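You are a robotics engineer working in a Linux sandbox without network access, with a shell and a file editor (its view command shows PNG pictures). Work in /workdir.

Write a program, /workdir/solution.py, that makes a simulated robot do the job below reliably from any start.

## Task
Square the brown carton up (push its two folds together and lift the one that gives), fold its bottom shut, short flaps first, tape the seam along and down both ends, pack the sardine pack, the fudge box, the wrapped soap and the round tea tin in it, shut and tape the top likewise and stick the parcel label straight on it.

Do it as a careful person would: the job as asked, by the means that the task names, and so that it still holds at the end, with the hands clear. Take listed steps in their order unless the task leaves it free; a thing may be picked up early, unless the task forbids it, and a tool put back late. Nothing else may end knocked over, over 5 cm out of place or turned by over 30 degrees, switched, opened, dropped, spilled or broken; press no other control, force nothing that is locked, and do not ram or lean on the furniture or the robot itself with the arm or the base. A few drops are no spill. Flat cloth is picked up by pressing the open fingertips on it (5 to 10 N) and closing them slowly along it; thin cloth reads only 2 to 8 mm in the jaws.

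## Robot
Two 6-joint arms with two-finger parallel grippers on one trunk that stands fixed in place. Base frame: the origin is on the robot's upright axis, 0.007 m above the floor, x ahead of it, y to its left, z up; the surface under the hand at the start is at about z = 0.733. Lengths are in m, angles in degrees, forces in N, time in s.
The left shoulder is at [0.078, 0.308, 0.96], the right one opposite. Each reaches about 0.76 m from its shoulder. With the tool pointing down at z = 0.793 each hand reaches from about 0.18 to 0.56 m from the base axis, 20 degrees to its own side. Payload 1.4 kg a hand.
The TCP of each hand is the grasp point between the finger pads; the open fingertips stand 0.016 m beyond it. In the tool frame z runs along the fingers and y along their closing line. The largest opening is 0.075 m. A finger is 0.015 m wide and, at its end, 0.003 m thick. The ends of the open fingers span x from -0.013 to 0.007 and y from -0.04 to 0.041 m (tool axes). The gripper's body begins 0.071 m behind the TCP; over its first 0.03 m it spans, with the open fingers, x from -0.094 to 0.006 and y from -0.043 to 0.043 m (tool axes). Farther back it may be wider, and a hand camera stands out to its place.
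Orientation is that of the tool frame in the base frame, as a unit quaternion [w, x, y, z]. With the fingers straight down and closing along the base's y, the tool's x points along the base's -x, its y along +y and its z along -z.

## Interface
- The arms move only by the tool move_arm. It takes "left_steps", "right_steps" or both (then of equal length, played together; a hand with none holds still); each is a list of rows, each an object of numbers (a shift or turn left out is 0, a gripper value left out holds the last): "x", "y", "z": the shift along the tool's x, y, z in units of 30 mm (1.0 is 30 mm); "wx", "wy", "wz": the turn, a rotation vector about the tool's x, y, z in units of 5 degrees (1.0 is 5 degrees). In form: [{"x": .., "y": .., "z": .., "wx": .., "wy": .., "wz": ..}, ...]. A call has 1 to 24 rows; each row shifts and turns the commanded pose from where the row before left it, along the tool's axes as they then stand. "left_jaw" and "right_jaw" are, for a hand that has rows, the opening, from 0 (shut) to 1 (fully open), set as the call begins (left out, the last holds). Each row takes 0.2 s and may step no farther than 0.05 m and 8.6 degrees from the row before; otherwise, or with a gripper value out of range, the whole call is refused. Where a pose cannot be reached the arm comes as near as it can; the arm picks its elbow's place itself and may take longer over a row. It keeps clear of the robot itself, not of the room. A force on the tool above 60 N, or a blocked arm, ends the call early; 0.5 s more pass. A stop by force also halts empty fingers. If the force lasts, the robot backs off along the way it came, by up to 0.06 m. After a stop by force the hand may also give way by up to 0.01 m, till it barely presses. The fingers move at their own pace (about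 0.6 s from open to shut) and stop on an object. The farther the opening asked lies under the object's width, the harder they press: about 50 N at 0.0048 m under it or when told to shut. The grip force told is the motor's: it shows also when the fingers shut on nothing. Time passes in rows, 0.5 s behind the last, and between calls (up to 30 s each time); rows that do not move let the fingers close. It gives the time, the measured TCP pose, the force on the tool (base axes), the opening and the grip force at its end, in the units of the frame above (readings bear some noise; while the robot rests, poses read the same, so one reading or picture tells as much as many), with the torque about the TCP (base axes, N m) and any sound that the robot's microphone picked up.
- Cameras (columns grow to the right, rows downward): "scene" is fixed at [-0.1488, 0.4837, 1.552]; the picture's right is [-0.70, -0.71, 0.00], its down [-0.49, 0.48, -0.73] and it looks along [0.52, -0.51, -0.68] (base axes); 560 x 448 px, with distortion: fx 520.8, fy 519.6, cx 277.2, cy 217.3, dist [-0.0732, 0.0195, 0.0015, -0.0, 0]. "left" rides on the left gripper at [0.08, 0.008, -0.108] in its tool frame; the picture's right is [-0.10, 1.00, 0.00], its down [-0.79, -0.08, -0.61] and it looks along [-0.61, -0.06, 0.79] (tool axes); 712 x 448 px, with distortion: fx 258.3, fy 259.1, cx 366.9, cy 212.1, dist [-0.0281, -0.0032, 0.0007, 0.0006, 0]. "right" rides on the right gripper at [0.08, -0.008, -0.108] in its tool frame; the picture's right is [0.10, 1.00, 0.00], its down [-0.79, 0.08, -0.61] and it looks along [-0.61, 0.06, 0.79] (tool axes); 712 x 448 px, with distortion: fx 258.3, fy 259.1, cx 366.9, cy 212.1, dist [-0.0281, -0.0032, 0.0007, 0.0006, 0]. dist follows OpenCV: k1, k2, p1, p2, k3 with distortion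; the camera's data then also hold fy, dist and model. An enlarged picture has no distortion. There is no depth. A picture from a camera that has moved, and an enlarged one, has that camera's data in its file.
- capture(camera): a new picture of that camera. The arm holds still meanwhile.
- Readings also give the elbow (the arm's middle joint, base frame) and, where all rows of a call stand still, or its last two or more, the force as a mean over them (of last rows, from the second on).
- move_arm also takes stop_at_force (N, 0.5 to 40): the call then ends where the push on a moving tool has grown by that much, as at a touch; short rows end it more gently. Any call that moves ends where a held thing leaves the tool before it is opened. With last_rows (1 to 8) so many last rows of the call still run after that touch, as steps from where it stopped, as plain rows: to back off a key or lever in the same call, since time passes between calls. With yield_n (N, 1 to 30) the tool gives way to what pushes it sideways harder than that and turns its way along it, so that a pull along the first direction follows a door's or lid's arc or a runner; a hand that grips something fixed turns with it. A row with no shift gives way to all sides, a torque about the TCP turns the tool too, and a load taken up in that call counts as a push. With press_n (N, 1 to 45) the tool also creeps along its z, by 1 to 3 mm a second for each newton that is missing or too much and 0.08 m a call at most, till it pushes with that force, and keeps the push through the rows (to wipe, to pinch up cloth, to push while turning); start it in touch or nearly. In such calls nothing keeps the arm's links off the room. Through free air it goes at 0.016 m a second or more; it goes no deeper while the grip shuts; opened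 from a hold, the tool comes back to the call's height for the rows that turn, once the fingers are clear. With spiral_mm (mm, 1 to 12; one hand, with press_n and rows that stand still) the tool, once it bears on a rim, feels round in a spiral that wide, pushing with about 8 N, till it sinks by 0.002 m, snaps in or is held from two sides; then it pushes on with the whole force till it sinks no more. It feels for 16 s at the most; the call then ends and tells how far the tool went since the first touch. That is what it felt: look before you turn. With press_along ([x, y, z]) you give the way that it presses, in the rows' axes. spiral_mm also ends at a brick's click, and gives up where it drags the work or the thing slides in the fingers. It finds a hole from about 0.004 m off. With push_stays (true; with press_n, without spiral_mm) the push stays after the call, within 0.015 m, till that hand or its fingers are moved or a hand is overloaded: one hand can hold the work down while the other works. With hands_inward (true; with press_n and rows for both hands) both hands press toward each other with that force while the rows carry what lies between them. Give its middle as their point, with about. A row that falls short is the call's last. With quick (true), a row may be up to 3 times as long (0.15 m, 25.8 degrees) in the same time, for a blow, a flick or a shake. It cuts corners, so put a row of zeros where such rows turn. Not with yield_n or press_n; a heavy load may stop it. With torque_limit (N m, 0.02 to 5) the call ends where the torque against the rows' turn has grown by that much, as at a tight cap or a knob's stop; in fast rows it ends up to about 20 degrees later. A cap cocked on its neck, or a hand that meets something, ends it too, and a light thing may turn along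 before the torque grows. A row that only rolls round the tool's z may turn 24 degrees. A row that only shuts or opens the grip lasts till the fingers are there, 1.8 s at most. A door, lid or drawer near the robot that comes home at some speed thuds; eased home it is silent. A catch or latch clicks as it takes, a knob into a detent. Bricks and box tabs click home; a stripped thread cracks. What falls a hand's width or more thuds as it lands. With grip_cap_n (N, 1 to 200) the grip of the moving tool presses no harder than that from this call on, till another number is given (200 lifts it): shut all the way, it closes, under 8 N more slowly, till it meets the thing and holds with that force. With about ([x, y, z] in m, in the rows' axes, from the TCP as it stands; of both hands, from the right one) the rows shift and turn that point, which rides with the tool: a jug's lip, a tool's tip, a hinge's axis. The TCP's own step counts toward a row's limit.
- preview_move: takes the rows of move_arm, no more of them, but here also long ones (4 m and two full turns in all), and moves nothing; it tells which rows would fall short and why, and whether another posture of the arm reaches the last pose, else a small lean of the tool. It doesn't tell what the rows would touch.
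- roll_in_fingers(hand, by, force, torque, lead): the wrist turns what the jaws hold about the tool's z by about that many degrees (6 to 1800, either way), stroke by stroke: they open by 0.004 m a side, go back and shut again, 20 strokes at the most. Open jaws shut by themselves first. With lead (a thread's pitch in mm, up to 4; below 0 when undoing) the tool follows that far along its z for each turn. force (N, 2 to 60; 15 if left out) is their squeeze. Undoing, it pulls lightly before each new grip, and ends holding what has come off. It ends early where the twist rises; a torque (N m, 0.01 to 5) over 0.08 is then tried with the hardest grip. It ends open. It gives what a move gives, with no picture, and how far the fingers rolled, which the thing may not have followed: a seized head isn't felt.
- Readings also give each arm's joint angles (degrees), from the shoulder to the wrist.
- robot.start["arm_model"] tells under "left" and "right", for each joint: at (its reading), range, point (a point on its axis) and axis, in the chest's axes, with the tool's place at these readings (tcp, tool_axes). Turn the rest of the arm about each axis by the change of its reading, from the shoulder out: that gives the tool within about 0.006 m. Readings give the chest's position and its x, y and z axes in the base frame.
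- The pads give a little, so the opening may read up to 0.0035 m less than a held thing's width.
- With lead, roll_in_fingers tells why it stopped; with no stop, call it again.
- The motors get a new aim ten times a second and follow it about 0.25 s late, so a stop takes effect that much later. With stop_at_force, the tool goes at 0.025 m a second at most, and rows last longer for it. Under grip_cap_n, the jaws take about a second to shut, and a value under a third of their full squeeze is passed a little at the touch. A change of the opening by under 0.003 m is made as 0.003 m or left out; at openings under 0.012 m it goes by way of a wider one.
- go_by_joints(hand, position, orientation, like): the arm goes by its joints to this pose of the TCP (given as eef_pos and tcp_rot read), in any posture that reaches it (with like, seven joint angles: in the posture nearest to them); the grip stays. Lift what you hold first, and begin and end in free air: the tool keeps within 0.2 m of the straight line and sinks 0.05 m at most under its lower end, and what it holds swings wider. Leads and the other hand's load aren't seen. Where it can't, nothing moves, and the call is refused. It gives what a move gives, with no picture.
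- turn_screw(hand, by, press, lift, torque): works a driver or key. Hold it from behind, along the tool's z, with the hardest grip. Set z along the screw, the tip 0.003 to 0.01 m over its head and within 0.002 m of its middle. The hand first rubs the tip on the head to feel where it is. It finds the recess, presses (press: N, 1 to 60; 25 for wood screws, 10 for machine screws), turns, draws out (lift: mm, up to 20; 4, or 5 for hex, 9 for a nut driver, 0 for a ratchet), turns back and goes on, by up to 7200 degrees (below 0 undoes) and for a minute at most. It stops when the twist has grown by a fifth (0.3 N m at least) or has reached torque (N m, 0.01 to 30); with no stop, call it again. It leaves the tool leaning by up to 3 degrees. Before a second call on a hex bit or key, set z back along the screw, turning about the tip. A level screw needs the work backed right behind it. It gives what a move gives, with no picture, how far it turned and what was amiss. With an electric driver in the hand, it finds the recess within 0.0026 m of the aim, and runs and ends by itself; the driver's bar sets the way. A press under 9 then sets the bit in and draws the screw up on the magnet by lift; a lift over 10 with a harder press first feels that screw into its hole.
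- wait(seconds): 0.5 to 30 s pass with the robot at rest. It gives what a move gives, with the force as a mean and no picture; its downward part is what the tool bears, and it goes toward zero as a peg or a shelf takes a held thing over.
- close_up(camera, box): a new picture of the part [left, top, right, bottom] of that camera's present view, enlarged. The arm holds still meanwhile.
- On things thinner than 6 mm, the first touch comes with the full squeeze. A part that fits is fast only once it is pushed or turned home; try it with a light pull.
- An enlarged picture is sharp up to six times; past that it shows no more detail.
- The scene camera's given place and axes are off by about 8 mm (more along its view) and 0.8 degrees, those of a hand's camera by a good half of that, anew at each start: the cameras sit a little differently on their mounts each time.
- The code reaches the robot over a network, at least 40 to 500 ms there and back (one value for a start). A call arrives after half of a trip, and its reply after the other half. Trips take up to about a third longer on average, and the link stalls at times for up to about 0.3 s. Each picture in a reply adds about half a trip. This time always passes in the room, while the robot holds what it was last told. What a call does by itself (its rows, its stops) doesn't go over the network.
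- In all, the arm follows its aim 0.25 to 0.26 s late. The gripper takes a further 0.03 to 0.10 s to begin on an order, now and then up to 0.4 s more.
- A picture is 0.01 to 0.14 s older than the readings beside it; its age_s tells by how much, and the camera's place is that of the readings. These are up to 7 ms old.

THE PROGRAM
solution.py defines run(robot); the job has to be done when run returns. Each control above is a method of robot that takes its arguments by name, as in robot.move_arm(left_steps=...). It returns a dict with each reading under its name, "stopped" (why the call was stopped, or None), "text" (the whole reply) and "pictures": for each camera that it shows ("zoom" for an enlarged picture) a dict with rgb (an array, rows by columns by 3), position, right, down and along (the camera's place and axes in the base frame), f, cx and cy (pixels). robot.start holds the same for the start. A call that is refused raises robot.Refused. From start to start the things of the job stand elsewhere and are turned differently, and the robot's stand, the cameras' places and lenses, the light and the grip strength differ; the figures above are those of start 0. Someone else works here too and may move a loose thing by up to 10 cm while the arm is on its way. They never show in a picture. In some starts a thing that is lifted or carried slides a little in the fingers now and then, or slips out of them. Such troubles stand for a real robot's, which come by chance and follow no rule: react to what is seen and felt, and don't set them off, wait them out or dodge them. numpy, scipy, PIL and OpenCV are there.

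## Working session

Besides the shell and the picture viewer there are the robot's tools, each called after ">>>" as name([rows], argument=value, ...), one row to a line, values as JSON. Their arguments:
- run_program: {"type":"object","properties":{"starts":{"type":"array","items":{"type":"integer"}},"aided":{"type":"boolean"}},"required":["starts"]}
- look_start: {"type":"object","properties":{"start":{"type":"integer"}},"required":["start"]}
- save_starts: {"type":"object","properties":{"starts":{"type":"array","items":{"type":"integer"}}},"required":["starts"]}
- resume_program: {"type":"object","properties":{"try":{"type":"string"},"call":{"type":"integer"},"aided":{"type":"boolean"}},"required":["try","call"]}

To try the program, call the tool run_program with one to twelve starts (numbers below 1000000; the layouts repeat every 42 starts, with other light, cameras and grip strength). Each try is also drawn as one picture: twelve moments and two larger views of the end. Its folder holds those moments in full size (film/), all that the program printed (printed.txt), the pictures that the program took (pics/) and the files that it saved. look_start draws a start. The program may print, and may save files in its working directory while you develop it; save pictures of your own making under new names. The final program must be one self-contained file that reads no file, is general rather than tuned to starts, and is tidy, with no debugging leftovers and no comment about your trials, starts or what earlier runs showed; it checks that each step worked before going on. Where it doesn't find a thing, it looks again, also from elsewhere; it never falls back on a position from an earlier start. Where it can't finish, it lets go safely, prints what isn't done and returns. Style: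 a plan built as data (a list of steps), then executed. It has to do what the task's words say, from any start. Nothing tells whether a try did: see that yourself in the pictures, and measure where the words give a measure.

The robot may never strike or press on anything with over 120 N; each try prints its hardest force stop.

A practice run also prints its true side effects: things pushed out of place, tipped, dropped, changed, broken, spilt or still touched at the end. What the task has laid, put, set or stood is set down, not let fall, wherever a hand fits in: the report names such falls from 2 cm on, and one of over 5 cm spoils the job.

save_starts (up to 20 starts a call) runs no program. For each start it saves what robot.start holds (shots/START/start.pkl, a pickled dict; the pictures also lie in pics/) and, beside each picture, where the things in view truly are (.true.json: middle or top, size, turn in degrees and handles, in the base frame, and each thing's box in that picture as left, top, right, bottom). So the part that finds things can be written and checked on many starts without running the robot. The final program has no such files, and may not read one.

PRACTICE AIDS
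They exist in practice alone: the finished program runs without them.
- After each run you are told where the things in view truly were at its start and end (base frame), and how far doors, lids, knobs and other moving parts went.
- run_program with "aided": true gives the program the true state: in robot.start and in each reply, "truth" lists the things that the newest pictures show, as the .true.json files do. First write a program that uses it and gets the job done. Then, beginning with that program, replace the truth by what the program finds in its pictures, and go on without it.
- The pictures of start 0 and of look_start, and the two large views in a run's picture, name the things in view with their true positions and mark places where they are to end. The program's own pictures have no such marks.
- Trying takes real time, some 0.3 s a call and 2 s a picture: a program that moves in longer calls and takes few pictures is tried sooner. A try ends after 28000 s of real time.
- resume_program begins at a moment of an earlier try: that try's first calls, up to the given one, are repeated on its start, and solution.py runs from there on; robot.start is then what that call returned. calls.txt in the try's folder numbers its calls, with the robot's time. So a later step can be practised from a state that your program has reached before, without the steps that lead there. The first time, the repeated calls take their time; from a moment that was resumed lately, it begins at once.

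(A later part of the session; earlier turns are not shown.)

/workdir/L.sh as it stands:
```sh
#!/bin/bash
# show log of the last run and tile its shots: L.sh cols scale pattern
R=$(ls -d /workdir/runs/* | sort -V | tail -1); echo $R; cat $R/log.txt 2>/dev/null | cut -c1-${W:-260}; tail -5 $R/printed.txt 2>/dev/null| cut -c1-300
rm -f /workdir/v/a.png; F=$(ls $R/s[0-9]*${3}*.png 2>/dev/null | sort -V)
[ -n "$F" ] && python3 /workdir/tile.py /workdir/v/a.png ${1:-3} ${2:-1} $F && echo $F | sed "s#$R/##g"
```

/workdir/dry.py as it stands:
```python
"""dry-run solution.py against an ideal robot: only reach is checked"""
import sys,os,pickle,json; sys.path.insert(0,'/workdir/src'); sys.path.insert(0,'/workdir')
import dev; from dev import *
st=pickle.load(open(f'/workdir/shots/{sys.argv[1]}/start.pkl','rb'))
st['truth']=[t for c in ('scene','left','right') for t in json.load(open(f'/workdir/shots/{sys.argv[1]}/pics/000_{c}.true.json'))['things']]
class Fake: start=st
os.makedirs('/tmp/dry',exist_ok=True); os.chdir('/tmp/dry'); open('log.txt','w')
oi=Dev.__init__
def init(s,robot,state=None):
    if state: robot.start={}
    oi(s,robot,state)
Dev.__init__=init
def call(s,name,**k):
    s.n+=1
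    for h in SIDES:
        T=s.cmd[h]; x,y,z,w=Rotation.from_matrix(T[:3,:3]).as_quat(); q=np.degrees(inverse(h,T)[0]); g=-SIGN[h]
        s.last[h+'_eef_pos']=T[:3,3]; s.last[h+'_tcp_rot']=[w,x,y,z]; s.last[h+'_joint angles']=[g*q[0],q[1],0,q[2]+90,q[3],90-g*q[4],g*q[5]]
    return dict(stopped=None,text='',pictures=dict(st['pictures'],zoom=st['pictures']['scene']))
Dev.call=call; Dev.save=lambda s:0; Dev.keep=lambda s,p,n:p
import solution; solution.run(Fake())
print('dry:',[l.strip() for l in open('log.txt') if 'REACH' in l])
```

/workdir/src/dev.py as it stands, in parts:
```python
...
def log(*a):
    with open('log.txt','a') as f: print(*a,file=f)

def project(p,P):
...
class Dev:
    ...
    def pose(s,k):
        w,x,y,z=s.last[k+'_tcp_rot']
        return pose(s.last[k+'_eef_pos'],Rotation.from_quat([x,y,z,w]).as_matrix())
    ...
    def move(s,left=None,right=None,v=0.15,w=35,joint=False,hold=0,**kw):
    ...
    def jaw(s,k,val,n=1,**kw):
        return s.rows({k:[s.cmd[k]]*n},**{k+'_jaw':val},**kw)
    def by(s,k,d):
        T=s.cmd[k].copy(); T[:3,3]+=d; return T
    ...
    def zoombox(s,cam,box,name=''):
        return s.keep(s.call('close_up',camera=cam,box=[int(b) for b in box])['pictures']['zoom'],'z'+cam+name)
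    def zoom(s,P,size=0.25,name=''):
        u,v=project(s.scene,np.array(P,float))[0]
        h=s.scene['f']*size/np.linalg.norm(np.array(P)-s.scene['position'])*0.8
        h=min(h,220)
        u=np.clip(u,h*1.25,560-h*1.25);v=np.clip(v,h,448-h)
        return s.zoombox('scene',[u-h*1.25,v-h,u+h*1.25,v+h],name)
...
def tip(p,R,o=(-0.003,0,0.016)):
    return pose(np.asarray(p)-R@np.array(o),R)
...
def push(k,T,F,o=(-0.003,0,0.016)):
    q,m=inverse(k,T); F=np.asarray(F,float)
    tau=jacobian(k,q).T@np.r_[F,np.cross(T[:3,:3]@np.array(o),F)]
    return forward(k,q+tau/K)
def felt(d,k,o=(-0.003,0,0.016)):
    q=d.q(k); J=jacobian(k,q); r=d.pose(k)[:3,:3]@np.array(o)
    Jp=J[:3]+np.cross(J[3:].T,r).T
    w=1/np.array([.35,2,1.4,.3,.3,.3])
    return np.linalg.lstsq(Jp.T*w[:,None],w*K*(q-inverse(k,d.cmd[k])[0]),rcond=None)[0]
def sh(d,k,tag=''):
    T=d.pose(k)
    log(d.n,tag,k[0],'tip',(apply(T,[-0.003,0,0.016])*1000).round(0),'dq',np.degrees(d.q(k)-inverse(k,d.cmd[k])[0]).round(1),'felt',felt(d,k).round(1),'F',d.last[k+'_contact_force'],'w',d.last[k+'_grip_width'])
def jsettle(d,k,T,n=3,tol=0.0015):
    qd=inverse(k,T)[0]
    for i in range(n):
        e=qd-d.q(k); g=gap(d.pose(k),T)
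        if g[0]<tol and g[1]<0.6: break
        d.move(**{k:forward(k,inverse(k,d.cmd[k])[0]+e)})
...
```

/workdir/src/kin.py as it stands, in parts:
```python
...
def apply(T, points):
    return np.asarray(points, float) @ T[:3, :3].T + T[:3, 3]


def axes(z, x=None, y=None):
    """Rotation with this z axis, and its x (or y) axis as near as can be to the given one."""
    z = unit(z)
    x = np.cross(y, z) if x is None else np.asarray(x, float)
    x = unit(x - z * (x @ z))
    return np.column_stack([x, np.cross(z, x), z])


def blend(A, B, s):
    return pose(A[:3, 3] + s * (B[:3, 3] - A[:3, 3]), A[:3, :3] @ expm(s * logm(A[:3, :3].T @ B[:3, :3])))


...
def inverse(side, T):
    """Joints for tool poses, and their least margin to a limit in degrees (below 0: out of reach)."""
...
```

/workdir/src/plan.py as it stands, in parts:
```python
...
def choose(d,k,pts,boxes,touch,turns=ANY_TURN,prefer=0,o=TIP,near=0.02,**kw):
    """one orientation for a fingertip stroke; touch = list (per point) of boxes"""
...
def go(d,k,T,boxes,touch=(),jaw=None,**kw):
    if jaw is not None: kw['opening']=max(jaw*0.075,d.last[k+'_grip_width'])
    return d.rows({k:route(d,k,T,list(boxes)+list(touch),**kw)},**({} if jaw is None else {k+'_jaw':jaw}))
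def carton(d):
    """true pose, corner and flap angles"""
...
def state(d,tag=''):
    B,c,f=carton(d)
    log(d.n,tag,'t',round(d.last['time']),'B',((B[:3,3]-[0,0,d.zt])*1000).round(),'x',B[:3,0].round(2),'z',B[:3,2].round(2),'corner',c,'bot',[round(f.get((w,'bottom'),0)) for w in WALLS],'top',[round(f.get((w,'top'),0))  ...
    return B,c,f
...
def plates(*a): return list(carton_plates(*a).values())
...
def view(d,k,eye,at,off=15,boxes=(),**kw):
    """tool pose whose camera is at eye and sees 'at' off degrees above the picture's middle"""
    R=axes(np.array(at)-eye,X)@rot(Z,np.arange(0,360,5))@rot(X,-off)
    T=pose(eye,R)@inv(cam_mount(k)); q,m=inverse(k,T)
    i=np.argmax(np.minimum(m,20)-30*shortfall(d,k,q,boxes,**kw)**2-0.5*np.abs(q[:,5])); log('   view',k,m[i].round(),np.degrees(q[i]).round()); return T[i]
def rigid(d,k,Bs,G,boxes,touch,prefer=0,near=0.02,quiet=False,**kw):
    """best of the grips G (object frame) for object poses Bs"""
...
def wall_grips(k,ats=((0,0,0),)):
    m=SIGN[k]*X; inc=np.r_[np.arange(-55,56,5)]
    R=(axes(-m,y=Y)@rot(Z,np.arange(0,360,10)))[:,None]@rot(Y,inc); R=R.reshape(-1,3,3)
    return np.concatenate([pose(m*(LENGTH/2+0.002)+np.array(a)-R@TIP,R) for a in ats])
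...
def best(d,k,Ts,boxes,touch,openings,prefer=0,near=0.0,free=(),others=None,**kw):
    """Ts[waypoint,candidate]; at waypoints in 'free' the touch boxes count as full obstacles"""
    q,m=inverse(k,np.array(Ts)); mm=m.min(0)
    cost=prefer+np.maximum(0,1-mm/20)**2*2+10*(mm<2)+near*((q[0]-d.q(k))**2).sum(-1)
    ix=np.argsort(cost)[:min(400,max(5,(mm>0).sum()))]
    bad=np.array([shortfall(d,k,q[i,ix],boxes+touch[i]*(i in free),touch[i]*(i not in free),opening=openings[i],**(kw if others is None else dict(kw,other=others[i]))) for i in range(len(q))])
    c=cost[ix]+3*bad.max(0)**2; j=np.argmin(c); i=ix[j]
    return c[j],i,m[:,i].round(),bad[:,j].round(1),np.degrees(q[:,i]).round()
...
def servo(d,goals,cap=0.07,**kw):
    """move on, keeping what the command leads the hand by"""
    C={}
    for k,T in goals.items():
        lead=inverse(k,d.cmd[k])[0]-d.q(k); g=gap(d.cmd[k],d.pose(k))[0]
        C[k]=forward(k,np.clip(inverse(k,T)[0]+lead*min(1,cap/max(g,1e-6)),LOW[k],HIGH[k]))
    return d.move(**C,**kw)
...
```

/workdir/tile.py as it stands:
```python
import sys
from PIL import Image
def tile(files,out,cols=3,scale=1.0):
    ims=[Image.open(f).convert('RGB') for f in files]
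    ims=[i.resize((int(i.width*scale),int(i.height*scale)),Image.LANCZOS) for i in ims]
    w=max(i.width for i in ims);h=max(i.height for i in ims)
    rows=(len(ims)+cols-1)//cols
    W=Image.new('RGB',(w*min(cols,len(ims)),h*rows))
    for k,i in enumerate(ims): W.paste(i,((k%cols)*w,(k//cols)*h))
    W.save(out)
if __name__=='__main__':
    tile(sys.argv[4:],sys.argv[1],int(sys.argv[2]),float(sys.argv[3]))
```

View /workdir/v/a.png

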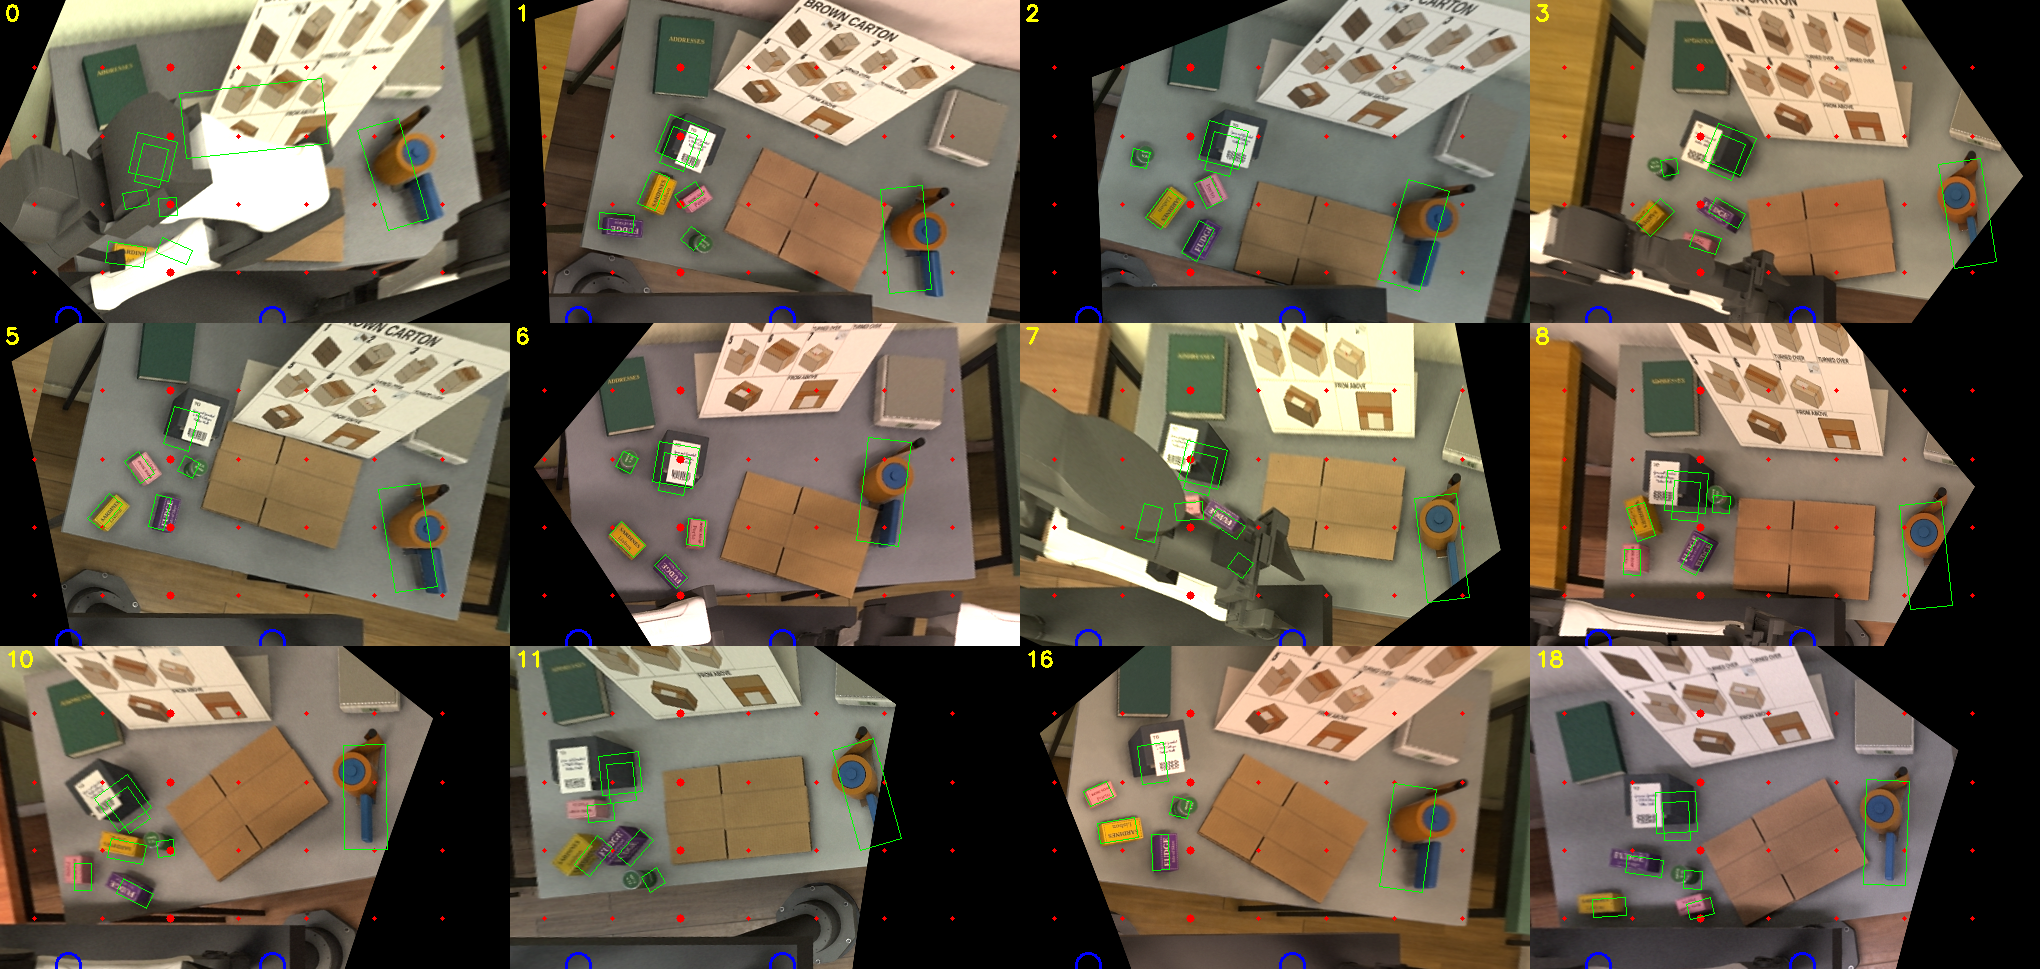

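```bash
cd /workdir
cat > /tmp/m1.py <<'E'
import sys; sys.path.insert(0,'/workdir/src')
from plan import *
def gunpose(u,h,al): return pose([u,0,h],rot(Y,-al)@axes(Y,-Z))
grips={(f,tau):pose([-0.195,0.031,-0.004],rot(Y,-tau)@axes(-Z,s*X)) for f,s in (('A',1),('B',-1)) for tau in (0,15,30,45)}
way=[[gunpose(-.145,-.065,a) for a in (0,10,20)],[gunpose(-.135,.015,a) for a in (0,10,20)],[gunpose(0,.013,a) for a in (-30,-15,0,15)],[gunpose(.13,.015,-45)],[gunpose(.14,-.06,-45)],[gunpose(.16,-.05,-45)]]
for top in (.93,.845):
  print('top',top)
  for x in (.32,.38,.44,.50,.56):
    for y in (-.05,-.15,-.25,-.35):
      out=[]
      for t in range(-180,180,15):
        B=pose([x,y,top],rot(Z,t))
        m={g:min(inverse('right',B@np.array(w)@G)[1].max() for w in way) for g,G in grips.items()}
        g=max(m,key=m.get)
        if m[g]>5: out.append('%d:%s%d=%d'%(t,*g,m[g]))
      print(x,y,' '.join(out))
E
python3 /tmp/m1.py
```

```text
top 0.93
0.32 -0.05 -180:A15=13 90:A0=7 105:A0=15 120:A0=23 135:A0=31 150:A15=29 165:A15=24
0.32 -0.15 90:A0=10 105:A0=16 120:A0=22 135:A0=22 150:A30=21 165:A15=15
0.32 -0.25 75:A0=8 90:A0=13 105:A0=17 120:A30=18 135:A30=14 150:A15=7
0.32 -0.35 45:A0=5 60:A0=10 75:A0=15 90:A0=18 105:A30=19 120:A15=11
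0.38 -0.05 90:A0=9 105:A0=22 120:A0=31 135:A0=35 150:A15=35 165:A15=19
0.38 -0.15 75:A0=9 90:A0=16 105:A0=24 120:A0=32 135:A15=29 150:A15=21 165:A15=6
0.38 -0.25 60:A0=7 75:A0=14 90:A0=21 105:A0=28 120:A15=24 135:A15=20 150:A15=10
0.38 -0.35 45:A0=9 60:A0=16 75:A0=23 90:A0=29 105:A15=25 120:A15=19
0.44 -0.05 105:A0=28 120:A0=39 135:A15=39 150:A0=24 165:A0=10
0.44 -0.15 75:A0=11 90:A0=23 105:A0=32 120:A0=34 135:A15=34 150:A15=15
0.44 -0.25 60:A0=12 75:A0=20 90:A0=29 105:A0=34 120:A15=33 135:A15=19
0.44 -0.35 45:A0=12 60:A0=20 75:A0=29 90:A0=34 105:A15=33 120:A15=19
0.5 -0.05 105:A0=26 120:A0=44 135:A0=36 150:A0=24
0.5 -0.15 90:A0=29 105:A0=39 120:A15=39 135:A0=26 150:A0=12
0.5 -0.25 75:A0=26 90:A0=35 105:A0=36 120:A15=31 135:A0=11
0.5 -0.35 60:A0=24 75:A0=34 90:A0=36 105:A15=35 120:A0=13
0.56 -0.05 105:A0=14 120:A0=47 135:A0=24
0.56 -0.15 90:A0=14 105:A0=46 120:A0=38 135:A0=22
0.56 -0.25 75:A0=11 90:A0=41 105:A0=38 120:A0=34 135:A0=10
0.56 -0.35 75:A0=38 90:A0=40 105:A0=34 120:A0=17
top 0.845
0.32 -0.05 -180:A30=10 105:A15=11 120:A15=16 135:A15=22 150:A15=29 165:A30=27
0.32 -0.15 90:A15=8 105:A15=11 120:A30=19 135:A30=20 150:A45=25 165:A30=18
0.32 -0.25 75:A15=8 90:A15=10 105:A30=18 120:A30=18 135:A30=18 150:A30=15
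0.32 -0.35 60:A15=9 75:A30=17 90:A30=18 105:A30=19 120:A30=18
0.38 -0.05 105:A15=15 120:A15=22 135:A15=30 150:A30=32 165:A30=18
0.38 -0.15 90:A15=11 105:A30=19 120:A15=23 135:A45=29 150:A30=23 165:A30=8
0.38 -0.25 75:A15=10 90:A30=19 105:A30=20 120:A45=28 135:A30=23 150:A30=11
0.38 -0.35 60:A15=11 75:A30=19 90:A30=21 105:A45=28 120:A30=20 135:A30=10
0.44 -0.05 90:A0=5 105:A0=20 120:A15=29 135:A15=39 150:A15=27 165:A15=7
0.44 -0.15 90:A15=16 105:A15=23 120:A15=31 135:A30=33 150:A30=14
0.44 -0.25 75:A15=14 90:A30=21 105:A15=28 120:A30=30 135:A30=20
0.44 -0.35 60:A15=14 75:A30=21 90:A15=28 105:A30=30 120:A30=20
0.5 -0.05 105:A0=23 120:A15=35 135:A15=43 150:A15=20
0.5 -0.15 90:A0=20 105:A15=29 120:A15=39 135:A15=29 150:A15=9
0.5 -0.25 75:A0=18 90:A15=26 105:A15=35 120:A15=29 135:A15=9
0.5 -0.35 60:A0=17 75:A15=25 90:A15=34 105:A15=32 120:A15=12
0.56 -0.05 105:A0=20 120:A15=42 135:A15=21 150:A0=9
0.56 -0.15 90:A0=20 105:A15=35 120:A15=45 135:A15=17
0.56 -0.25 75:A0=17 90:A15=31 105:A15=42 120:A15=33
0.56 -0.35 60:A0=8 75:A15=26 90:A15=39 105:A15=39 120:A15=11
```

```bash
cd /workdir
cat >> src/tp.py <<'E'
def squeeze(d,Bs,F=12,op=0.075,ats=((0,0,0.015),)):
    B,c,f=carton(d); G={}; touch=[plates(b,c,f) for b in Bs]
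    for k in SIDES: G[k]=rigid(d,k,Bs,wall_grips(k,ats),d.W,touch,opening=op,other=False,prefer=1.0*(1+SIGN[k]*wall_grips(k,ats)[:,0,2]))
    out=lambda b,k,s:b@pose(SIGN[k]*s*X)@G[k]
    for k in SIDES: go(d,k,out(B,k,0.05),d.W,plates(B,c,f),jaw=op/0.075); jsettle(d,k,out(B,k,0.02),2)
    servo(d,{k:out(B,k,-0.002) for k in SIDES}); state(d,'touch')
    P=lambda b:{k:push(k,b@G[k],-SIGN[k]*F*b[:3,0]) for k in SIDES}
    for b in Bs:
        d.move(**P(b),v=0.08,w=25); Bn=state(d)[0]; log('    want',(b[:3,3]*1000).round(),b[:3,2].round(2),'tips',[(apply(inv(Bn)@d.pose(k),TIP)*1000).round() for k in SIDES],[felt(d,k).round() for k in SIDES])
    d.move(**{k:[out(Bs[-1],k,0),out(Bs[-1],k,0.04)] for k in SIDES},v=0.06); state(d,'free')
def roll(d,B,goal,n=6,lift=0.02):
    Bs=[B]
    for u in np.linspace(0,1,n+1):
        b=blend(B,goal,u); low=apply(b,[[0,y,z] for y in (-.09,.09) for z in (-.055,.136)])[:,2].min(); b[2,3]+=d.zt+lift-low; Bs.append(b)
    return Bs+[pose(-lift*Z)@b]
E
cat > solution.py <<'E'
import sys; sys.path.insert(0,'/workdir/src')
from tp import *
def run(robot):
    d=Dev(robot,'040_start9/st201.pkl'); B,c,f=state(d)
    goal=pose([0.42,-0.18,B[2,3]],axes(-Z,rot(Z,115)@X))
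    squeeze(d,roll(d,B,goal,1)); B,c,f=state(d)
    if type(robot).__name__=='Fake': B=goal
    g2=goal@pose(R=rot(X,90)); log(g2[:3,2])
    squeeze(d,roll(d,B,g2)); B,c,f=state(d); d.zoom(B[:3,3],0.3)
    if type(robot).__name__=='Fake': B=roll(d,goal,g2)[-1]
    squeeze(d,roll(d,B,g2@pose(R=rot(X,90)))); B,c,f=state(d); d.zoom(B[:3,3],0.3)
E
python3 dry.py 9; grep -v ' t \|want' /tmp/dry/log.txt | cut -c1-290
```

```text
dry: ['OUT OF REACH 213 right -34.2 [-15.  74. -20. 122.  89. -87.]', 'OUT OF REACH 215 right -2.1 [-13.  56.  36. -90.  88.  89.]', 'OUT OF REACH 216 right -0.0 [-11.  55.  40. -88.  86.  89.]', 'OUT OF REACH 217 right -37.6 [-22.  76. -20. 126.  86. -90.]', 'OUT OF REACH 218 right -39.1 [-22.  73. -18. 127.  86. -90.]', 'OUT OF REACH 219 right -2.4 [-22.  39.  18.  26.  81.  25.]', 'OUT OF REACH 223 right -0.9 [-15.  51. -23.  89.  40.  37.]', 'OUT OF REACH 224 right -12.5 [-12.  63. -39. 101.  32.  44.]', 'OUT OF REACH 225 right -10.8 [-12.  65. -37.  97.  32.  44.]', 'OUT OF REACH 226 right -21.0 [-19.  83. -76. 109.  25.  41.]', 'OUT OF REACH 228 left -76.1 [ -93.   86.   58. -164.   59.  135.]', 'OUT OF REACH 230 left -66.5 [ -87.   82.   56. -155.   54.  132.]', 'OUT OF REACH 231 right -72.2 [  -3.  121.  -76. -160.   25.  139.]', 'OUT OF REACH 233 right -72.2 [   0.  122.  -76. -160.   26.  136.]', 'OUT OF REACH 234 right -72.2 [   0.  122.  -76. -160.   26.  136.]', 'OUT OF REACH 235 left -61.2 [-84.  79.  54. -88.  51. 118.]', 'OUT OF REACH 235 right -65.6 [  2. 118. -76. -88.  27. 118.]', 'OUT OF REACH 236 right -90.0 [-24.  81. -19. 121.  84. -90.]', 'OUT OF REACH 237 right -34.4 [-24.  77. -17. 122.  84. -90.]', 'OUT OF REACH 238 right -7.4 [-24.  44.  19.  25.  80.  20.]', 'OUT OF REACH 243 right -12.6 [-11.  69. -45. 101.  33.  45.]', 'OUT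 OF REACH 244 right -10.9 [-11.  70. -44.  97.  33.  45.]', 'OUT OF REACH 245 right -18.2 [-18.  85. -76. 106.  25.  42.]']
   rigid left m [20. 22. 49. 47.] bad [1.4 1.2 1.2 1.2] q [-66.  -6.  65. -23.  19.  -2.] [-49.  19.  38. -22.  -8.  18.] p [0.124 0.    0.015] z [-0.82  0.1   0.56] y [ 0.    0.98 -0.17]
   rigid right m [20. 20. 20. 20.] bad [0. 0. 0. 0.] q [-8. 48.  4. 57. 68.  2.] [-23.  57. -13.  65.  68.   2.] p [-0.124  0.     0.015] z [0.71 0.61 0.35] y [ 0.    0.5  -0.87]
[-0.9063 -0.4226 -0.    ]
   rigid left m [21. 27. 34. 38. 40. 41. 39. 27. 23.] bad [0. 0. 0. 0. 0. 0. 0. 0. 0.] q [-54.  28.  53. -67.   2.  41.] [-34.  43.  41. -65. -45. -39.] p [0.124 0.    0.015] z [-0.94  0.22  0.26] y [ 0.    0.77 -0.64]
   rigid right m [ 2.  2. 11. 22. 30. 19.  8. -4. -1.] bad [0.5 0.5 0.5 0.5 0.5 0.5 0.5 0.5 0.5] q [-26.  58.  28. -86.  86.  90.] [-15.  64. -38.  89.  26.  44.] p [-0.124  0.     0.015] z [ 0.57  0.82 -0.  ] y [ 0. -0. -1.]
   route right cost 15.06 2.63 [0. 0.]
  OUT OF REACH 213 right -34.2 [-15.  74. -20. 122.  89. -87.]
  OUT OF REACH 215 right -2.1 [-13.  56.  36. -90.  88.  89.]
  OUT OF REACH 216 right -0.0 [-11.  55.  40. -88.  86.  89.]
  OUT OF REACH 217 right -37.6 [-22.  76. -20. 126.  86. -90.]
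  OUT OF REACH 218 right -39.1 [-22.  73. -18. 127.  86. -90.]
  OUT OF REACH 219 right -2.4 [-22.  39.  18.  26.  81.  25.]
  OUT OF REACH 223 right -0.9 [-15.  51. -23.  89.  40.  37.]
  OUT OF REACH 224 right -12.5 [-12.  63. -39. 101.  32.  44.]
  OUT OF REACH 225 right -10.8 [-12.  65. -37.  97.  32.  44.]
  OUT OF REACH 226 right -21.0 [-19.  83. -76. 109.  25.  41.]
   rigid left m [19. 24. 34. 37. 39. 38. 31. 20. 17.] bad [0. 0. 0. 0. 0. 0. 0. 0. 0.] q [-54.  34.  53. -69.  -0.  32.] [-30.  52.  35. -71. -51. -49.] p [0.124 0.    0.015] z [-0.94  0.3  -0.17] y [ 0.   -0.5  -0.87]
   rigid right m [-3. -1. 10. 22. 33. 25. 12. -4. -1.] bad [0.6 0.6 0.6 0.6 0.6 0.6 0.6 0.6 0.6] q [-27.  64.  27. -91.  87.  90.] [-14.  70. -45.  89.  26.  45.] p [-0.124  0.     0.015] z [ 0.57 -0.   -0.82] y [ 0. -1.  0.]
   route left cost 68.71 4.44 [1.62 5.55]
  OUT OF REACH 228 left -76.1 [ -93.   86.   58. -164.   59.  135.]
  OUT OF REACH 230 left -66.5 [ -87.   82.   56. -155.   54.  132.]
   route right cost 73.92 4.61 [0.   4.61]
  OUT OF REACH 231 right -72.2 [  -3.  121.  -76. -160.   25.  139.]
  OUT OF REACH 233 right -72.2 [   0.  122.  -76. -160.   26.  136.]
  OUT OF REACH 234 right -72.2 [   0.  122.  -76. -160.   26.  136.]
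  OUT OF REACH 235 left -61.2 [-84.  79.  54. -88.  51. 118.]
  OUT OF REACH 235 right -65.6 [  2. 118. -76. -88.  27. 118.]
  OUT OF REACH 236 right -90.0 [-24.  81. -19. 121.  84. -90.]
  OUT OF REACH 237 right -34.4 [-24.  77. -17. 122.  84. -90.]
  OUT OF REACH 238 right -7.4 [-24.  44.  19.  25.  80.  20.]
  OUT OF REACH 243 right -12.6 [-11.  69. -45. 101.  33.  45.]
  OUT OF REACH 244 right -10.9 [-11.  70. -44.  97.  33.  45.]
  OUT OF REACH 245 right -18.2 [-18.  85. -76. 106.  25.  42.]
```

```bash
cd /workdir && cat >> src/tp.py <<'E'
def hang(d,at,path,F=9):
    """path: list of (shift of the pivot, yaw)"""
    B,c,f=carton(d); R={}; p0=apply(B,[0,*at]); ax=B[:3,0]
    pt=lambda k,s,y,o=0:p0+s+rot(Z,y)@ax*SIGN[k]*(0.124+o)
    for k in SIDES:
        R[k]=choose(d,k,[pt(k,s,y) for s,y in path],d.W,[plates(pose(p0+s,rot(Z,y))@pose(-p0)@B,c,f) for s,y in path],prefer=2*(0.7+SIGN[k]*ANY_TURN[:,:,2]@ax)**2)
        go(d,k,tip(pt(k,0,0,0.05),R[k]),d.W,plates(B,c,f),jaw=0); jsettle(d,k,tip(pt(k,0,0,0.02),R[k]),2)
    servo(d,{k:tip(pt(k,0,0),R[k]) for k in SIDES}); state(d,'touch')
    for s,y in path:
        d.move(**{k:push(k,tip(pt(k,s,y),R[k]),-SIGN[k]*F*rot(Z,y)@ax) for k in SIDES},v=0.05); Bn=state(d)[0]
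        log('     tips',[(apply(inv(Bn)@d.pose(k),TIP)*1000).round() for k in SIDES],[felt(d,k).round() for k in SIDES])
    d.move(**{k:[tip(pt(k,s,y,o),R[k]) for o in (0,0.04)] for k in SIDES},v=0.06); state(d,'free')
E
cat > solution.py <<'E'
import sys; sys.path.insert(0,'/workdir/src')
from tp import *
def run(robot):
    d=Dev(robot,'040_start9/st201.pkl'); B,c,f=state(d); s=np.array([.09,-.1,0])
    hang(d,(0,-0.03),[(0*Z,0),(0.03*Z,0),(s+0.03*Z,-15),(s,-15)]); B,c,f=state(d); l=np.cross(Z,B[:3,0])
    hang(d,(-0.055,0.03),[(h*Z-u*l,0) for h,u in ((0,0),(.03,.01),(.06,.02),(.08,.03),(.1,.03),(.06,.03),(.036,.03))]); B,c,f=state(d); d.zoom(B[:3,3],0.3)
    if abs(B[2,2])<.1: hang(d,(0.004,0.042),[(h*Z,0) for h in (0,.02,.04,.06,.03,.005)]); B,c,f=state(d); d.zoom(B[:3,3],0.3)
E
python3 dry.py 9
```

```text
dry: []
```

>>> resume_program(try="040_start9", call=201, aided=true)

```text
start 9: the program ran to its end; ended at 407 s after 28 calls; force stops 0; side effects: none; picture: runs/042_start9/film.png
truly, at the start (base frame, m): brown carton middle [0.442, -0.023, 0.742], turned -98.0 degrees; sardine pack middle [0.343, 0.222, 0.754], turned -174.0 degrees; brown carton inside top [0.398, -0.016, 0.829], turned -98.0 degrees; fudge box middle [0.32, 0.341, 0.76], turned 26.0 degrees; wrapped soap middle [0.438, 0.256, 0.755], turned -89.0 degrees; round tea tin middle [0.519, 0.308, 0.76], turned -158.0 degrees; parcel label middle [0.58, 0.167, 0.815], turned -56.0 degrees; brown carton front bottom flap middle [0.349, -0.01, 0.742], turned to 0.0 degrees (shut 90.0, open 0.0); brown carton left bottom flap middle [0.358, 0.025, 0.749], turned to 0.0 degrees (shut 90.0, open 0.0); brown carton back bottom flap middle [0.325, -0.178, 0.752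], turned to 0.0 degrees (shut 90.0, open 0.0); brown carton right bottom flap middle [0.324, -0.213, 0.745], turned to -0.0 degrees (shut 90.0, open 0.0); brown carton left wall middle [0.447, 0.012, 0.749], turned to 2.0 degrees (shut 90.0, open 0.0); brown carton back wall middle [0.418, -0.191, 0.752], turned to 178.0 degrees (shut 90.0, open 0.0); brown carton right wall middle [0.413, -0.226, 0.745], turned to 2.0 degrees (shut 90.0, open 0.0); label feeder middle [0.601, 0.181, 0.778], turned -56.0 degrees; brown carton front top flap middle [0.535, -0.036, 0.742], turned to 0.0 degrees (shut 90.0, open 0.0)
truly, at the end (base frame, m): brown carton middle [0.506, -0.113, 0.793], turned -55.0 degrees; sardine pack middle [0.343, 0.222, 0.754], turned -174.0 degrees; wrapped soap middle [0.438, 0.256, 0.755], turned -89.0 degrees; round tea tin middle [0.519, 0.308, 0.76], turned -158.0 degrees; parcel label middle [0.58, 0.167, 0.815], turned -56.0 degrees; brown carton left top flap middle [0.366, -0.063, 0.883], turned to 0.8 degrees (shut 90.0, open 0.0); brown carton right top flap middle [0.505, -0.263, 0.883], turned to -0.1 degrees (shut 90.0, open 0.0); brown carton left wall middle [0.365, -0.063, 0.793], turned to 89.5 degrees (shut 90.0, open 0.0); brown carton right wall middle [0.504, -0.263, 0.793], turned to 89.5 degrees (shut 90.0, open 0.0); brown carton back top flap middle [0.367, -0.21, 0.886], turned to 5.1 degrees (shut 90.0, open 0.0); brown carton left bottom flap middle [0.39, -0.098, 0.746], turned to 89.8 degrees (shut 90.0, open 0.0); brown carton right bottom flap middle [0.48, -0.227, 0.746], turned to 89.9 degrees (shut 90.0, open 0.0); brown carton back wall middle [0.364, -0.213, 0.793], turned to 90.5 degrees (shut 90.0, open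 0.0); brown carton front top flap middle [0.504, -0.114, 0.886], turned to 3.2 degrees (shut 90.0, open 0.0); blue tape gun middle [0.549, -0.52, 0.769], turned 32.0 degrees; brown carton back bottom flap middle [0.399, -0.188, 0.742], turned to 90.1 degrees (shut 90.0, open 0.0)
truly, parts that move: brown carton front bottom flap turns from 90 (shut) to 0 (open) degrees: 0 at the start, 0 to 89.3 on the way, 89.3 at the end; brown carton left bottom flap turns from 90 (shut) to 0 (open) degrees: 0 at the start, 0 to 90 on the way, 89.8 at the end; brown carton back bottom flap turns from 90 (shut) to 0 (open) degrees: 0 at the start, 0 to 90.2 on the way, 90.1 at the end; brown carton right bottom flap turns from 90 (shut) to 0 (open) degrees: -0 at the start, -0 to 90 on the way, 89.9 at the end; brown carton left wall turns from 90 (shut) to 0 (open) degrees: 2 at the start, 2 to 89.5 on the way, 89.5 at the end; brown carton back wall turns from 90 (shut) to 0 (open) degrees: 178 at the start, 90.5 to 178 on the way, 90.5 at the end; brown carton right wall turns from 90 (shut) to 0 (open) degrees: 2 at the start, 2 to 89.5 on the way, 89.5 at the end; brown carton front top flap turns from 90 (shut) to 0 (open) degrees: 0 at the start, 0 to 3.4 on the way, 3.2 at the end
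```

```bash
cd /workdir && W=190 ./L.sh 2 1 | sed 's/array//g; s/corner.*top/top/'
```

```text
/workdir/runs/042_start9
201  t 356 B [331. -84. 137.] x [-0.65  0.76 -0.  ] z [-0. -0. -1.] top [1, 6, 0, 3]
   choose left margin 33.0 bad 0.0 z [ 0.28 -0.67 -0.69] x [-0.9   0.06 -0.42] q [-44. -11.  52.   5. -17. -37.]
   choose right margin 21.0 bad 0.0 z [ 0.36  0.85 -0.39] x [-0.93  0.33 -0.15] q [-8. 17. 37.  5. 63. 25.]
208 touch t 371 B [329. -81. 137.] x [-0.65  0.76 -0.  ] z [ 0. -0. -1.] top [1, 6, 0, 3]
209  t 373 B [329. -81. 137.] x [-0.65  0.76  0.  ] z [ 0.  0. -1.] top [1, 6, 0, 3]
     tips [([120.,   0., -30.]), ([-128.,    0.,  -31.])] [([-6.,  9.,  3.]), ([ 6., -7.,  1.])]
210  t 374 B [326. -80. 152.] x [-0.64  0.77  0.04] z [-0.03  0.03 -1.  ] top [1, 6, 0, 3]
     tips [([121.,   1., -31.]), ([-127.,    0.,  -32.])] [([-5.,  7., -0.]), ([ 6., -7., -1.])]
211  t 378 B [ 413. -183.  160.] x [-0.5   0.86  0.06] z [-0.03  0.05 -1.  ] top [1, 6, 0, 3]
     tips [([120.,   2., -32.]), ([-128.,    0.,  -30.])] [([-4.,  2., -5.]), ([ 8., -4., -5.])]
212  t 380 B [ 413. -182.  143.] x [-0.49  0.87  0.06] z [-0.03  0.05 -1.  ] top [1, 6, 0, 3]
     tips [([120.,   1., -31.]), ([-128.,    1.,  -30.])] [([-7.,  7., -0.]), ([ 5., -5., -2.])]
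213 free t 382 B [ 413. -180.  137.] x [-0.49  0.87 -0.  ] z [ 0.  0. -1.] top [1, 6, 0, 3]
213  t 382 B [ 413. -180.  137.] x [-0.49  0.87 -0.  ] z [ 0.  0. -1.] top [1, 6, 0, 3]
   choose left margin 33.0 bad 0.0 z [ 0.45 -0.65 -0.62] x [-0.84 -0.54 -0.04] q [-53.  21.  45. -28.  -2. -85.]
   choose right margin 18.0 bad 0.21 z [ 0.23  0.83 -0.51] x [0.49 0.35 0.8 ] q [-31.  44.  14.  56.  56.  84.]
220 touch t 394 B [ 412. -179.  137.] x [-0.5   0.87  0.  ] z [ 0.  0. -1.] top [1, 6, 0, 3]
221  t 396 B [ 410. -178.  137.] x [-0.51  0.86 -0.  ] z [ 0.  0. -1.] top [1, 6, 0, 3]
     tips [([120., -52.,  27.]), ([-124.,  -57.,   36.])] [([-4.,  5., -2.]), ([ 5., -7., -1.])]
222  t 397 B [ 409. -170.  147.] x [-0.55  0.83  0.02] z [-0.1  -0.05 -0.99] top [1, 6, 0, 3]
     tips [([119., -49.,  26.]), ([-124.,  -55.,   36.])] [([-2., -5., -9.]), ([ 5., -6., -3.])]
223  t 399 B [ 422. -164.  158.] x [-0.55  0.83  0.01] z [-0.34 -0.21 -0.92] top [1, 6, 0, 3]
     tips [([120., -51.,  25.]), ([-123.,  -52.,   37.])] [([-2., -4., -8.]), ([ 6., -6., -4.])]
224  t 400 B [ 415. -171.  125.] x [-0.56  0.83 -0.01] z [-0.81 -0.56 -0.18] top [1, 6, 0, 3]
     tips [([120., -58.,  28.]), ([-123.,  -43.,   37.])] [([-2., -4., -8.]), ([ 6., -6., -4.])]
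225  t 401 B [ 369. -203.  134.] x [-0.56  0.83  0.01] z [-0.49 -0.34  0.8 ] top [1, 6, 0, 3]
     tips [([120., -53.,  35.]), ([-123.,  -40.,   31.])] [([-2., -3., -7.]), ([ 7., -6., -5.])]
226  t 403 B [ 377. -200.  115.] x [-0.56  0.83  0.01] z [-0.57 -0.4   0.72] top [1, 6, 0, 3]
     tips [([120., -53.,  36.]), ([-124.,  -39.,   31.])] [([-6.,  4., -2.]), ([ 5., -6., -2.])]
227  t 404 B [ 381. -199.   99.] x [-0.57  0.82  0.  ] z [-0.59 -0.41  0.7 ] top [1, 6, 0, 3]
     tips [([120., -52.,  35.]), ([-123.,  -37.,   31.])] [([-7.,  7., -1.]), ([ 5., -6.,  0.])]
228 free t 407 B [ 435. -163.   53.] x [-0.57  0.82  0.  ] z [ 0. -0.  1.] top [1, 6, 0, 3]
228  t 407 B [ 435. -163.   53.] x [-0.57  0.82  0.  ] z [ 0. -0.  1.] top [1, 6, 0, 3]
s229_zscene.png
```

```bash
cd /workdir
cat > solution.py <<'E'
import sys; sys.path.insert(0,'/workdir/src')
from tp import *
def run(robot):
    d=Dev(robot,'042_start9/st229.pkl'); B,c,f=state(d); log(d.T['parcel label'],d.T['label feeder']); W=d.W; PL=plates(B,c,f)
    L=pose(d.T['parcel label']['centre'],rot(Z,d.T['parcel label']['yaw']+90)); d.L=L
    go(d,'left',view(d,'left',apply(L,[-0.10,0.20,0.12]),apply(L,[-.04,0,0]),boxes=W+PL),W,PL,jaw=1)
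    def look(P=apply(L,[-.03,0,0]),s=130):
        p=d.call('capture',camera='left')['pictures']['left']; u,v=project(p,P)[0]; v=np.clip(v,s*.63,448-s*.63); d.zoombox('left',[u-s,v-s*.63,u+s,v+s*.63])
    look()
    Rs=np.array([L[:3,:3]@rot(Y,12)@axes(X,y=s*Z) for s in (1,-1)]); Ts=np.array([pose(apply(L,[u,0,0])-Rs@TIP,Rs) for u in (-.11,-.04)])
    r=best(d,'right',Ts,[],[W+PL]*2,[.03]*2); log(r); T=Ts[:,r[1]]
    go(d,'right',pose(0.05*Z)@T[0],W,PL,jaw=0.4); jsettle(d,'right',T[0]); servo(d,{'right':blend(T[0],T[1],.6)}); jsettle(d,'right',blend(T[0],T[1],.6)); look(); servo(d,{'right':T[1]}); look(); state(d)
    d.jaw('right',0,4); sh(d,'right'); look()
    for s in ([-.01,0,.015],[-.03,0,.02],[-.05,0,.03],[0,0,.06]):
        d.move(right=d.by('right',L[:3,:3]@s),v=0.04); sh(d,'right'); look(apply(d.pose('right'),[0,0,.04]),170); log(d.T['parcel label'],d.T['label feeder']['centre'])
E
python3 dry.py 9; cut -c1-250 /tmp/dry/log.txt | head -12
```

```text
dry: []
229  t 407 B [ 435. -163.   53.] x [-0.57  0.82  0.  ] z [0. 0. 1.] corner 89.5 bot [90, 90, 90, 89] top [1, 5, 0, 3]
{'name': 'parcel label', 'centre': [0.58, 0.167, 0.815], 'size': [0.076, 0.114, 0.0], 'yaw': -56.0, 'tilt': 0, 'foot_top_z': [0.815, 0.816], 'n': 229} {'name': 'label feeder', 'centre': [0.601, 0.182, 0.778], 'size': [0.12, 0.118, 0.075], 'yaw': -56.
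   view left 53.0 [  1.  29.   6.  30. -35.  -1.]
(np.float64(2.519324185252743), np.int64(1), array([22., 31.]), array([0.9, 0. ]), array([[ 53.,  59.,  19., -66., -18., -86.],
       [ 50.,  67.,  -2., -52., -16., -87.]]))
241  t 407 B [ 435. -163.   53.] x [-0.57  0.82  0.  ] z [0. 0. 1.] corner 89.5 bot [90, 90, 90, 89] top [1, 5, 0, 3]
242  r tip [547. 145. 815.] dq [ 0.  0.  0.  0.  0. -0.] felt [-0. -0.  0.] F [-5.5, 7.4, 1.5] w 0.0
245  r tip [539. 139. 830.] dq [0. 0. 0. 0. 0. 0.] felt [-0. -0. -0.] F [-5.5, 7.4, 1.5] w 0.0
{'name': 'parcel label', 'centre': [0.58, 0.167, 0.815], 'size': [0.076, 0.114, 0.0], 'yaw': -56.0, 'tilt': 0, 'foot_top_z': [0.815, 0.816], 'n': 229} [0.601, 0.182, 0.778]
248  r tip [514. 122. 850.] dq [ 0.  0. -0.  0.  0.  0.] felt [ 0.  0. -0.] F [-5.5, 7.4, 1.5] w 0.0
{'name': 'parcel label', 'centre': [0.58, 0.167, 0.815], 'size': [0.076, 0.114, 0.0], 'yaw': -56.0, 'tilt': 0, 'foot_top_z': [0.815, 0.816], 'n': 229} [0.601, 0.182, 0.778]
251  r tip [472.  94. 880.] dq [ 0.  0. -0.  0. -0.  0.] felt [ 0. -0.  0.] F [-5.5, 7.4, 1.5] w 0.0
```

```bash
cd /workdir && sed -i 's/L\[:3,:3\]@rot(Y,12)/L[:3,:3]@rot(Z,-14)@rot(Y,12)/' solution.py && python3 dry.py 9; sed -n 4,5p /tmp/dry/log.txt
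```

```text
dry: []
(np.float64(3.193490247855256), np.int64(0), array([21., 22.]), array([1. , 0.5]), array([[ 48.,  57.,  24., -67., -27.,  96.],
       [ 46.,  65.,   3., -54., -25.,  96.]]))
```

>>> resume_program(try="042_start9", call=229, aided=true)

```text
start 9: the program ran to its end; ended at 440 s after 32 calls; force stops 0; side effects: none; picture: runs/043_start9/film.png
truly, at the start (base frame, m): brown carton middle [0.442, -0.023, 0.742], turned -98.0 degrees; sardine pack middle [0.343, 0.222, 0.754], turned -174.0 degrees; brown carton inside top [0.398, -0.016, 0.829], turned -98.0 degrees; fudge box middle [0.32, 0.341, 0.76], turned 26.0 degrees; wrapped soap middle [0.438, 0.256, 0.755], turned -89.0 degrees; round tea tin middle [0.519, 0.308, 0.76], turned -158.0 degrees; parcel label middle [0.58, 0.167, 0.815], turned -56.0 degrees; brown carton front bottom flap middle [0.349, -0.01, 0.742], turned to 0.0 degrees (shut 90.0, open 0.0); brown carton left bottom flap middle [0.358, 0.025, 0.749], turned to 0.0 degrees (shut 90.0, open 0.0); brown carton back bottom flap middle [0.325, -0.178, 0.752], turned to 0.0 degrees (shut 90.0, open 0.0); brown carton right bottom flap middle [0.324, -0.213, 0.745], turned to -0.0 degrees (shut 90.0, open 0.0); brown carton left wall middle [0.447, 0.012, 0.749], turned to 2.0 degrees (shut 90.0, open 0.0); brown carton back wall middle [0.418, -0.191, 0.752], turned to 178.0 degrees (shut 90.0, open 0.0); brown carton right wall middle [0.413, -0.226, 0.745], turned to 2.0 degrees (shut 90.0, open 0.0); label feeder middle [0.601, 0.181, 0.778], turned -56.0 degrees; brown carton front top flap middle [0.535, -0.036, 0.742], turned to 0.0 degrees (shut 90.0, open 0.0)
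truly, at the end (base frame, m): brown carton middle [0.497, -0.121, 0.793], turned -52.0 degrees; sardine pack middle [0.343, 0.222, 0.754], turned -174.0 degrees; fudge box middle [0.32, 0.341, 0.76], turned 26.0 degrees; wrapped soap middle [0.438, 0.256, 0.755], turned -89.0 degrees; round tea tin middle [0.519, 0.308, 0.76], turned -158.0 degrees; parcel label middle [0.58, 0.167, 0.815], turned -56.0 degrees; label feeder middle [0.601, 0.182, 0.778], turned -56.0 degrees; brown carton left top flap middle [0.354, -0.08, 0.883], turned to 1.4 degrees (shut 90.0, open 0.0); brown carton front top flap middle [0.495, -0.122, 0.886], turned to 3.2 degrees (shut 90.0, open 0.0); brown carton left wall middle [0.354, -0.079, 0.793], turned to 89.5 degrees (shut 90.0, open 0.0); brown carton left bottom flap middle [0.381, -0.113, 0.746], turned to 89.8 degrees (shut 90.0, open 0.0); brown carton front bottom flap middle [0.463, -0.148, 0.742], turned to 90.0 degrees (shut 90.0, open 0.0); brown carton back top flap middle [0.364, -0.227, 0.886], turned to 5.1 degrees (shut 90.0, open 0.0); carton leaflet middle [0.726, -0.145, 0.873], turned -90.0 degrees; brown carton back wall middle [0.361, -0.229, 0.793], turned to 90.5 degrees (shut 90.0, open 0.0); brown carton right top flap middle [0.505, -0.271, 0.883], turned to -0.1 degrees (shut 90.0, open 0.0)
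truly, parts that move: brown carton front bottom flap turns from 90 (shut) to 0 (open) degrees: 0 at the start, 0 to 90 on the way, 90 at the end; brown carton left bottom flap turns from 90 (shut) to 0 (open) degrees: 0 at the start, 0 to 90 on the way, 89.8 at the end; brown carton back bottom flap turns from 90 (shut) to 0 (open) degrees: 0 at the start, 0 to 90.2 on the way, 90.1 at the end; brown carton right bottom flap turns from 90 (shut) to 0 (open) degrees: -0 at the start, -0 to 90 on the way, 89.8 at the end; brown carton left wall turns from 90 (shut) to 0 (open) degrees: 2 at the start, 2 to 89.5 on the way, 89.5 at the end; brown carton back wall turns from 90 (shut) to 0 (open) degrees: 178 at the start, 90.5 to 178 on the way, 90.5 at the end; brown carton right wall turns from 90 (shut) to 0 (open) degrees: 2 at the start, 2 to 89.5 on the way, 89.5 at the end; brown carton front top flap turns from 90 (shut) to 0 (open) degrees: 0 at the start, 0 to 3.4 on the way, 3.2 at the end
```

```bash
cd /workdir && W=190 ./L.sh 3 0.9 | sed 's/array//g; s/corner.*top/top/' | tail -16
```

```text
229  t 407 B [ 435. -163.   53.] x [-0.57  0.82  0.  ] z [0. 0. 1.] top [1, 5, 0, 3]
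{'name': 'parcel label', 'centre': [0.58, 0.167, 0.815], 'size': [0.076, 0.114, 0.0], 'yaw': -56.0, 'tilt': 0, 'foot_top_z': [0.815, 0.816], 'n': 229} {'name': 'label feeder', 'centre': [0.6
   view left 53.0 [  1.  29.   6.  30. -35.  -1.]
(np.float64(3.193490247855256), np.int64(0), ([21., 22.]), ([1. , 0.5]), ([[ 48.,  57.,  24., -67., -27.,  96.],
       [ 46.,  65.,   3., -54., -25.,  96.]]))
246  t 428 B [ 433. -171.   53.] x [-0.59  0.81  0.  ] z [-0. -0.  1.] top [1, 5, 0, 3]
247  r tip [545. 150. 828.] dq [ 0.2  0.8 -0.7 -0.6  0.2  0.1] felt [ 1.4  1.7 -0.1] F [-4.9, -5.2, 4.3] w 0.0
250  r tip [538. 142. 813.] dq [-0.1  4.5 -2.4 -0.3  0.4  0.1] felt [10.2  8.9 -3.7] F [5.4, 5.9, -7.2] w 0.0
{'name': 'parcel label', 'centre': [0.58, 0.167, 0.815], 'size': [0.076, 0.114, 0.0], 'yaw': -56.0, 'tilt': 0, 'foot_top_z': [0.815, 0.816], 'n': 252} [0.601, 0.182, 0.778]
253  r tip [515. 123. 830.] dq [-0.5  4.2 -2.   0.9  0.8 -0. ] felt [13.1 10.3 -5.5] F [5.1, 4.2, -5.6] w 0.0
{'name': 'parcel label', 'centre': [0.58, 0.167, 0.815], 'size': [0.076, 0.114, 0.0], 'yaw': -56.0, 'tilt': 0, 'foot_top_z': [0.815, 0.816], 'n': 255} [0.601, 0.182, 0.778]
256  r tip [476.  96. 864.] dq [-0.7  4.1 -1.9  0.6  1.1 -0.3] felt [13.8 10.6 -5.5] F [5.6, 4.2, -5.8] w 0.0
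{'name': 'parcel label', 'centre': [0.58, 0.167, 0.815], 'size': [0.076, 0.114, 0.0], 'yaw': -56.0, 'tilt': 0, 'foot_top_z': [0.815, 0.816], 'n': 258} [0.601, 0.182, 0.778]
259  r tip [478.  97. 936.] dq [-0.7  3.8 -0.8 -2.7  0.9 -0.4] felt [11.1  8.1 -2.1] F [4.6, 2.5, -4.0] w 0.0
{'name': 'parcel label', 'centre': [0.58, 0.167, 0.815], 'size': [0.076, 0.114, 0.0], 'yaw': -56.0, 'tilt': 0, 'foot_top_z': [0.815, 0.816], 'n': 261} [0.601, 0.182, 0.778]
s232_zleft.png s243_zleft.png s246_zleft.png s249_zleft.png s252_zleft.png s255_zleft.png s258_zleft.png s261_zleft.png
```

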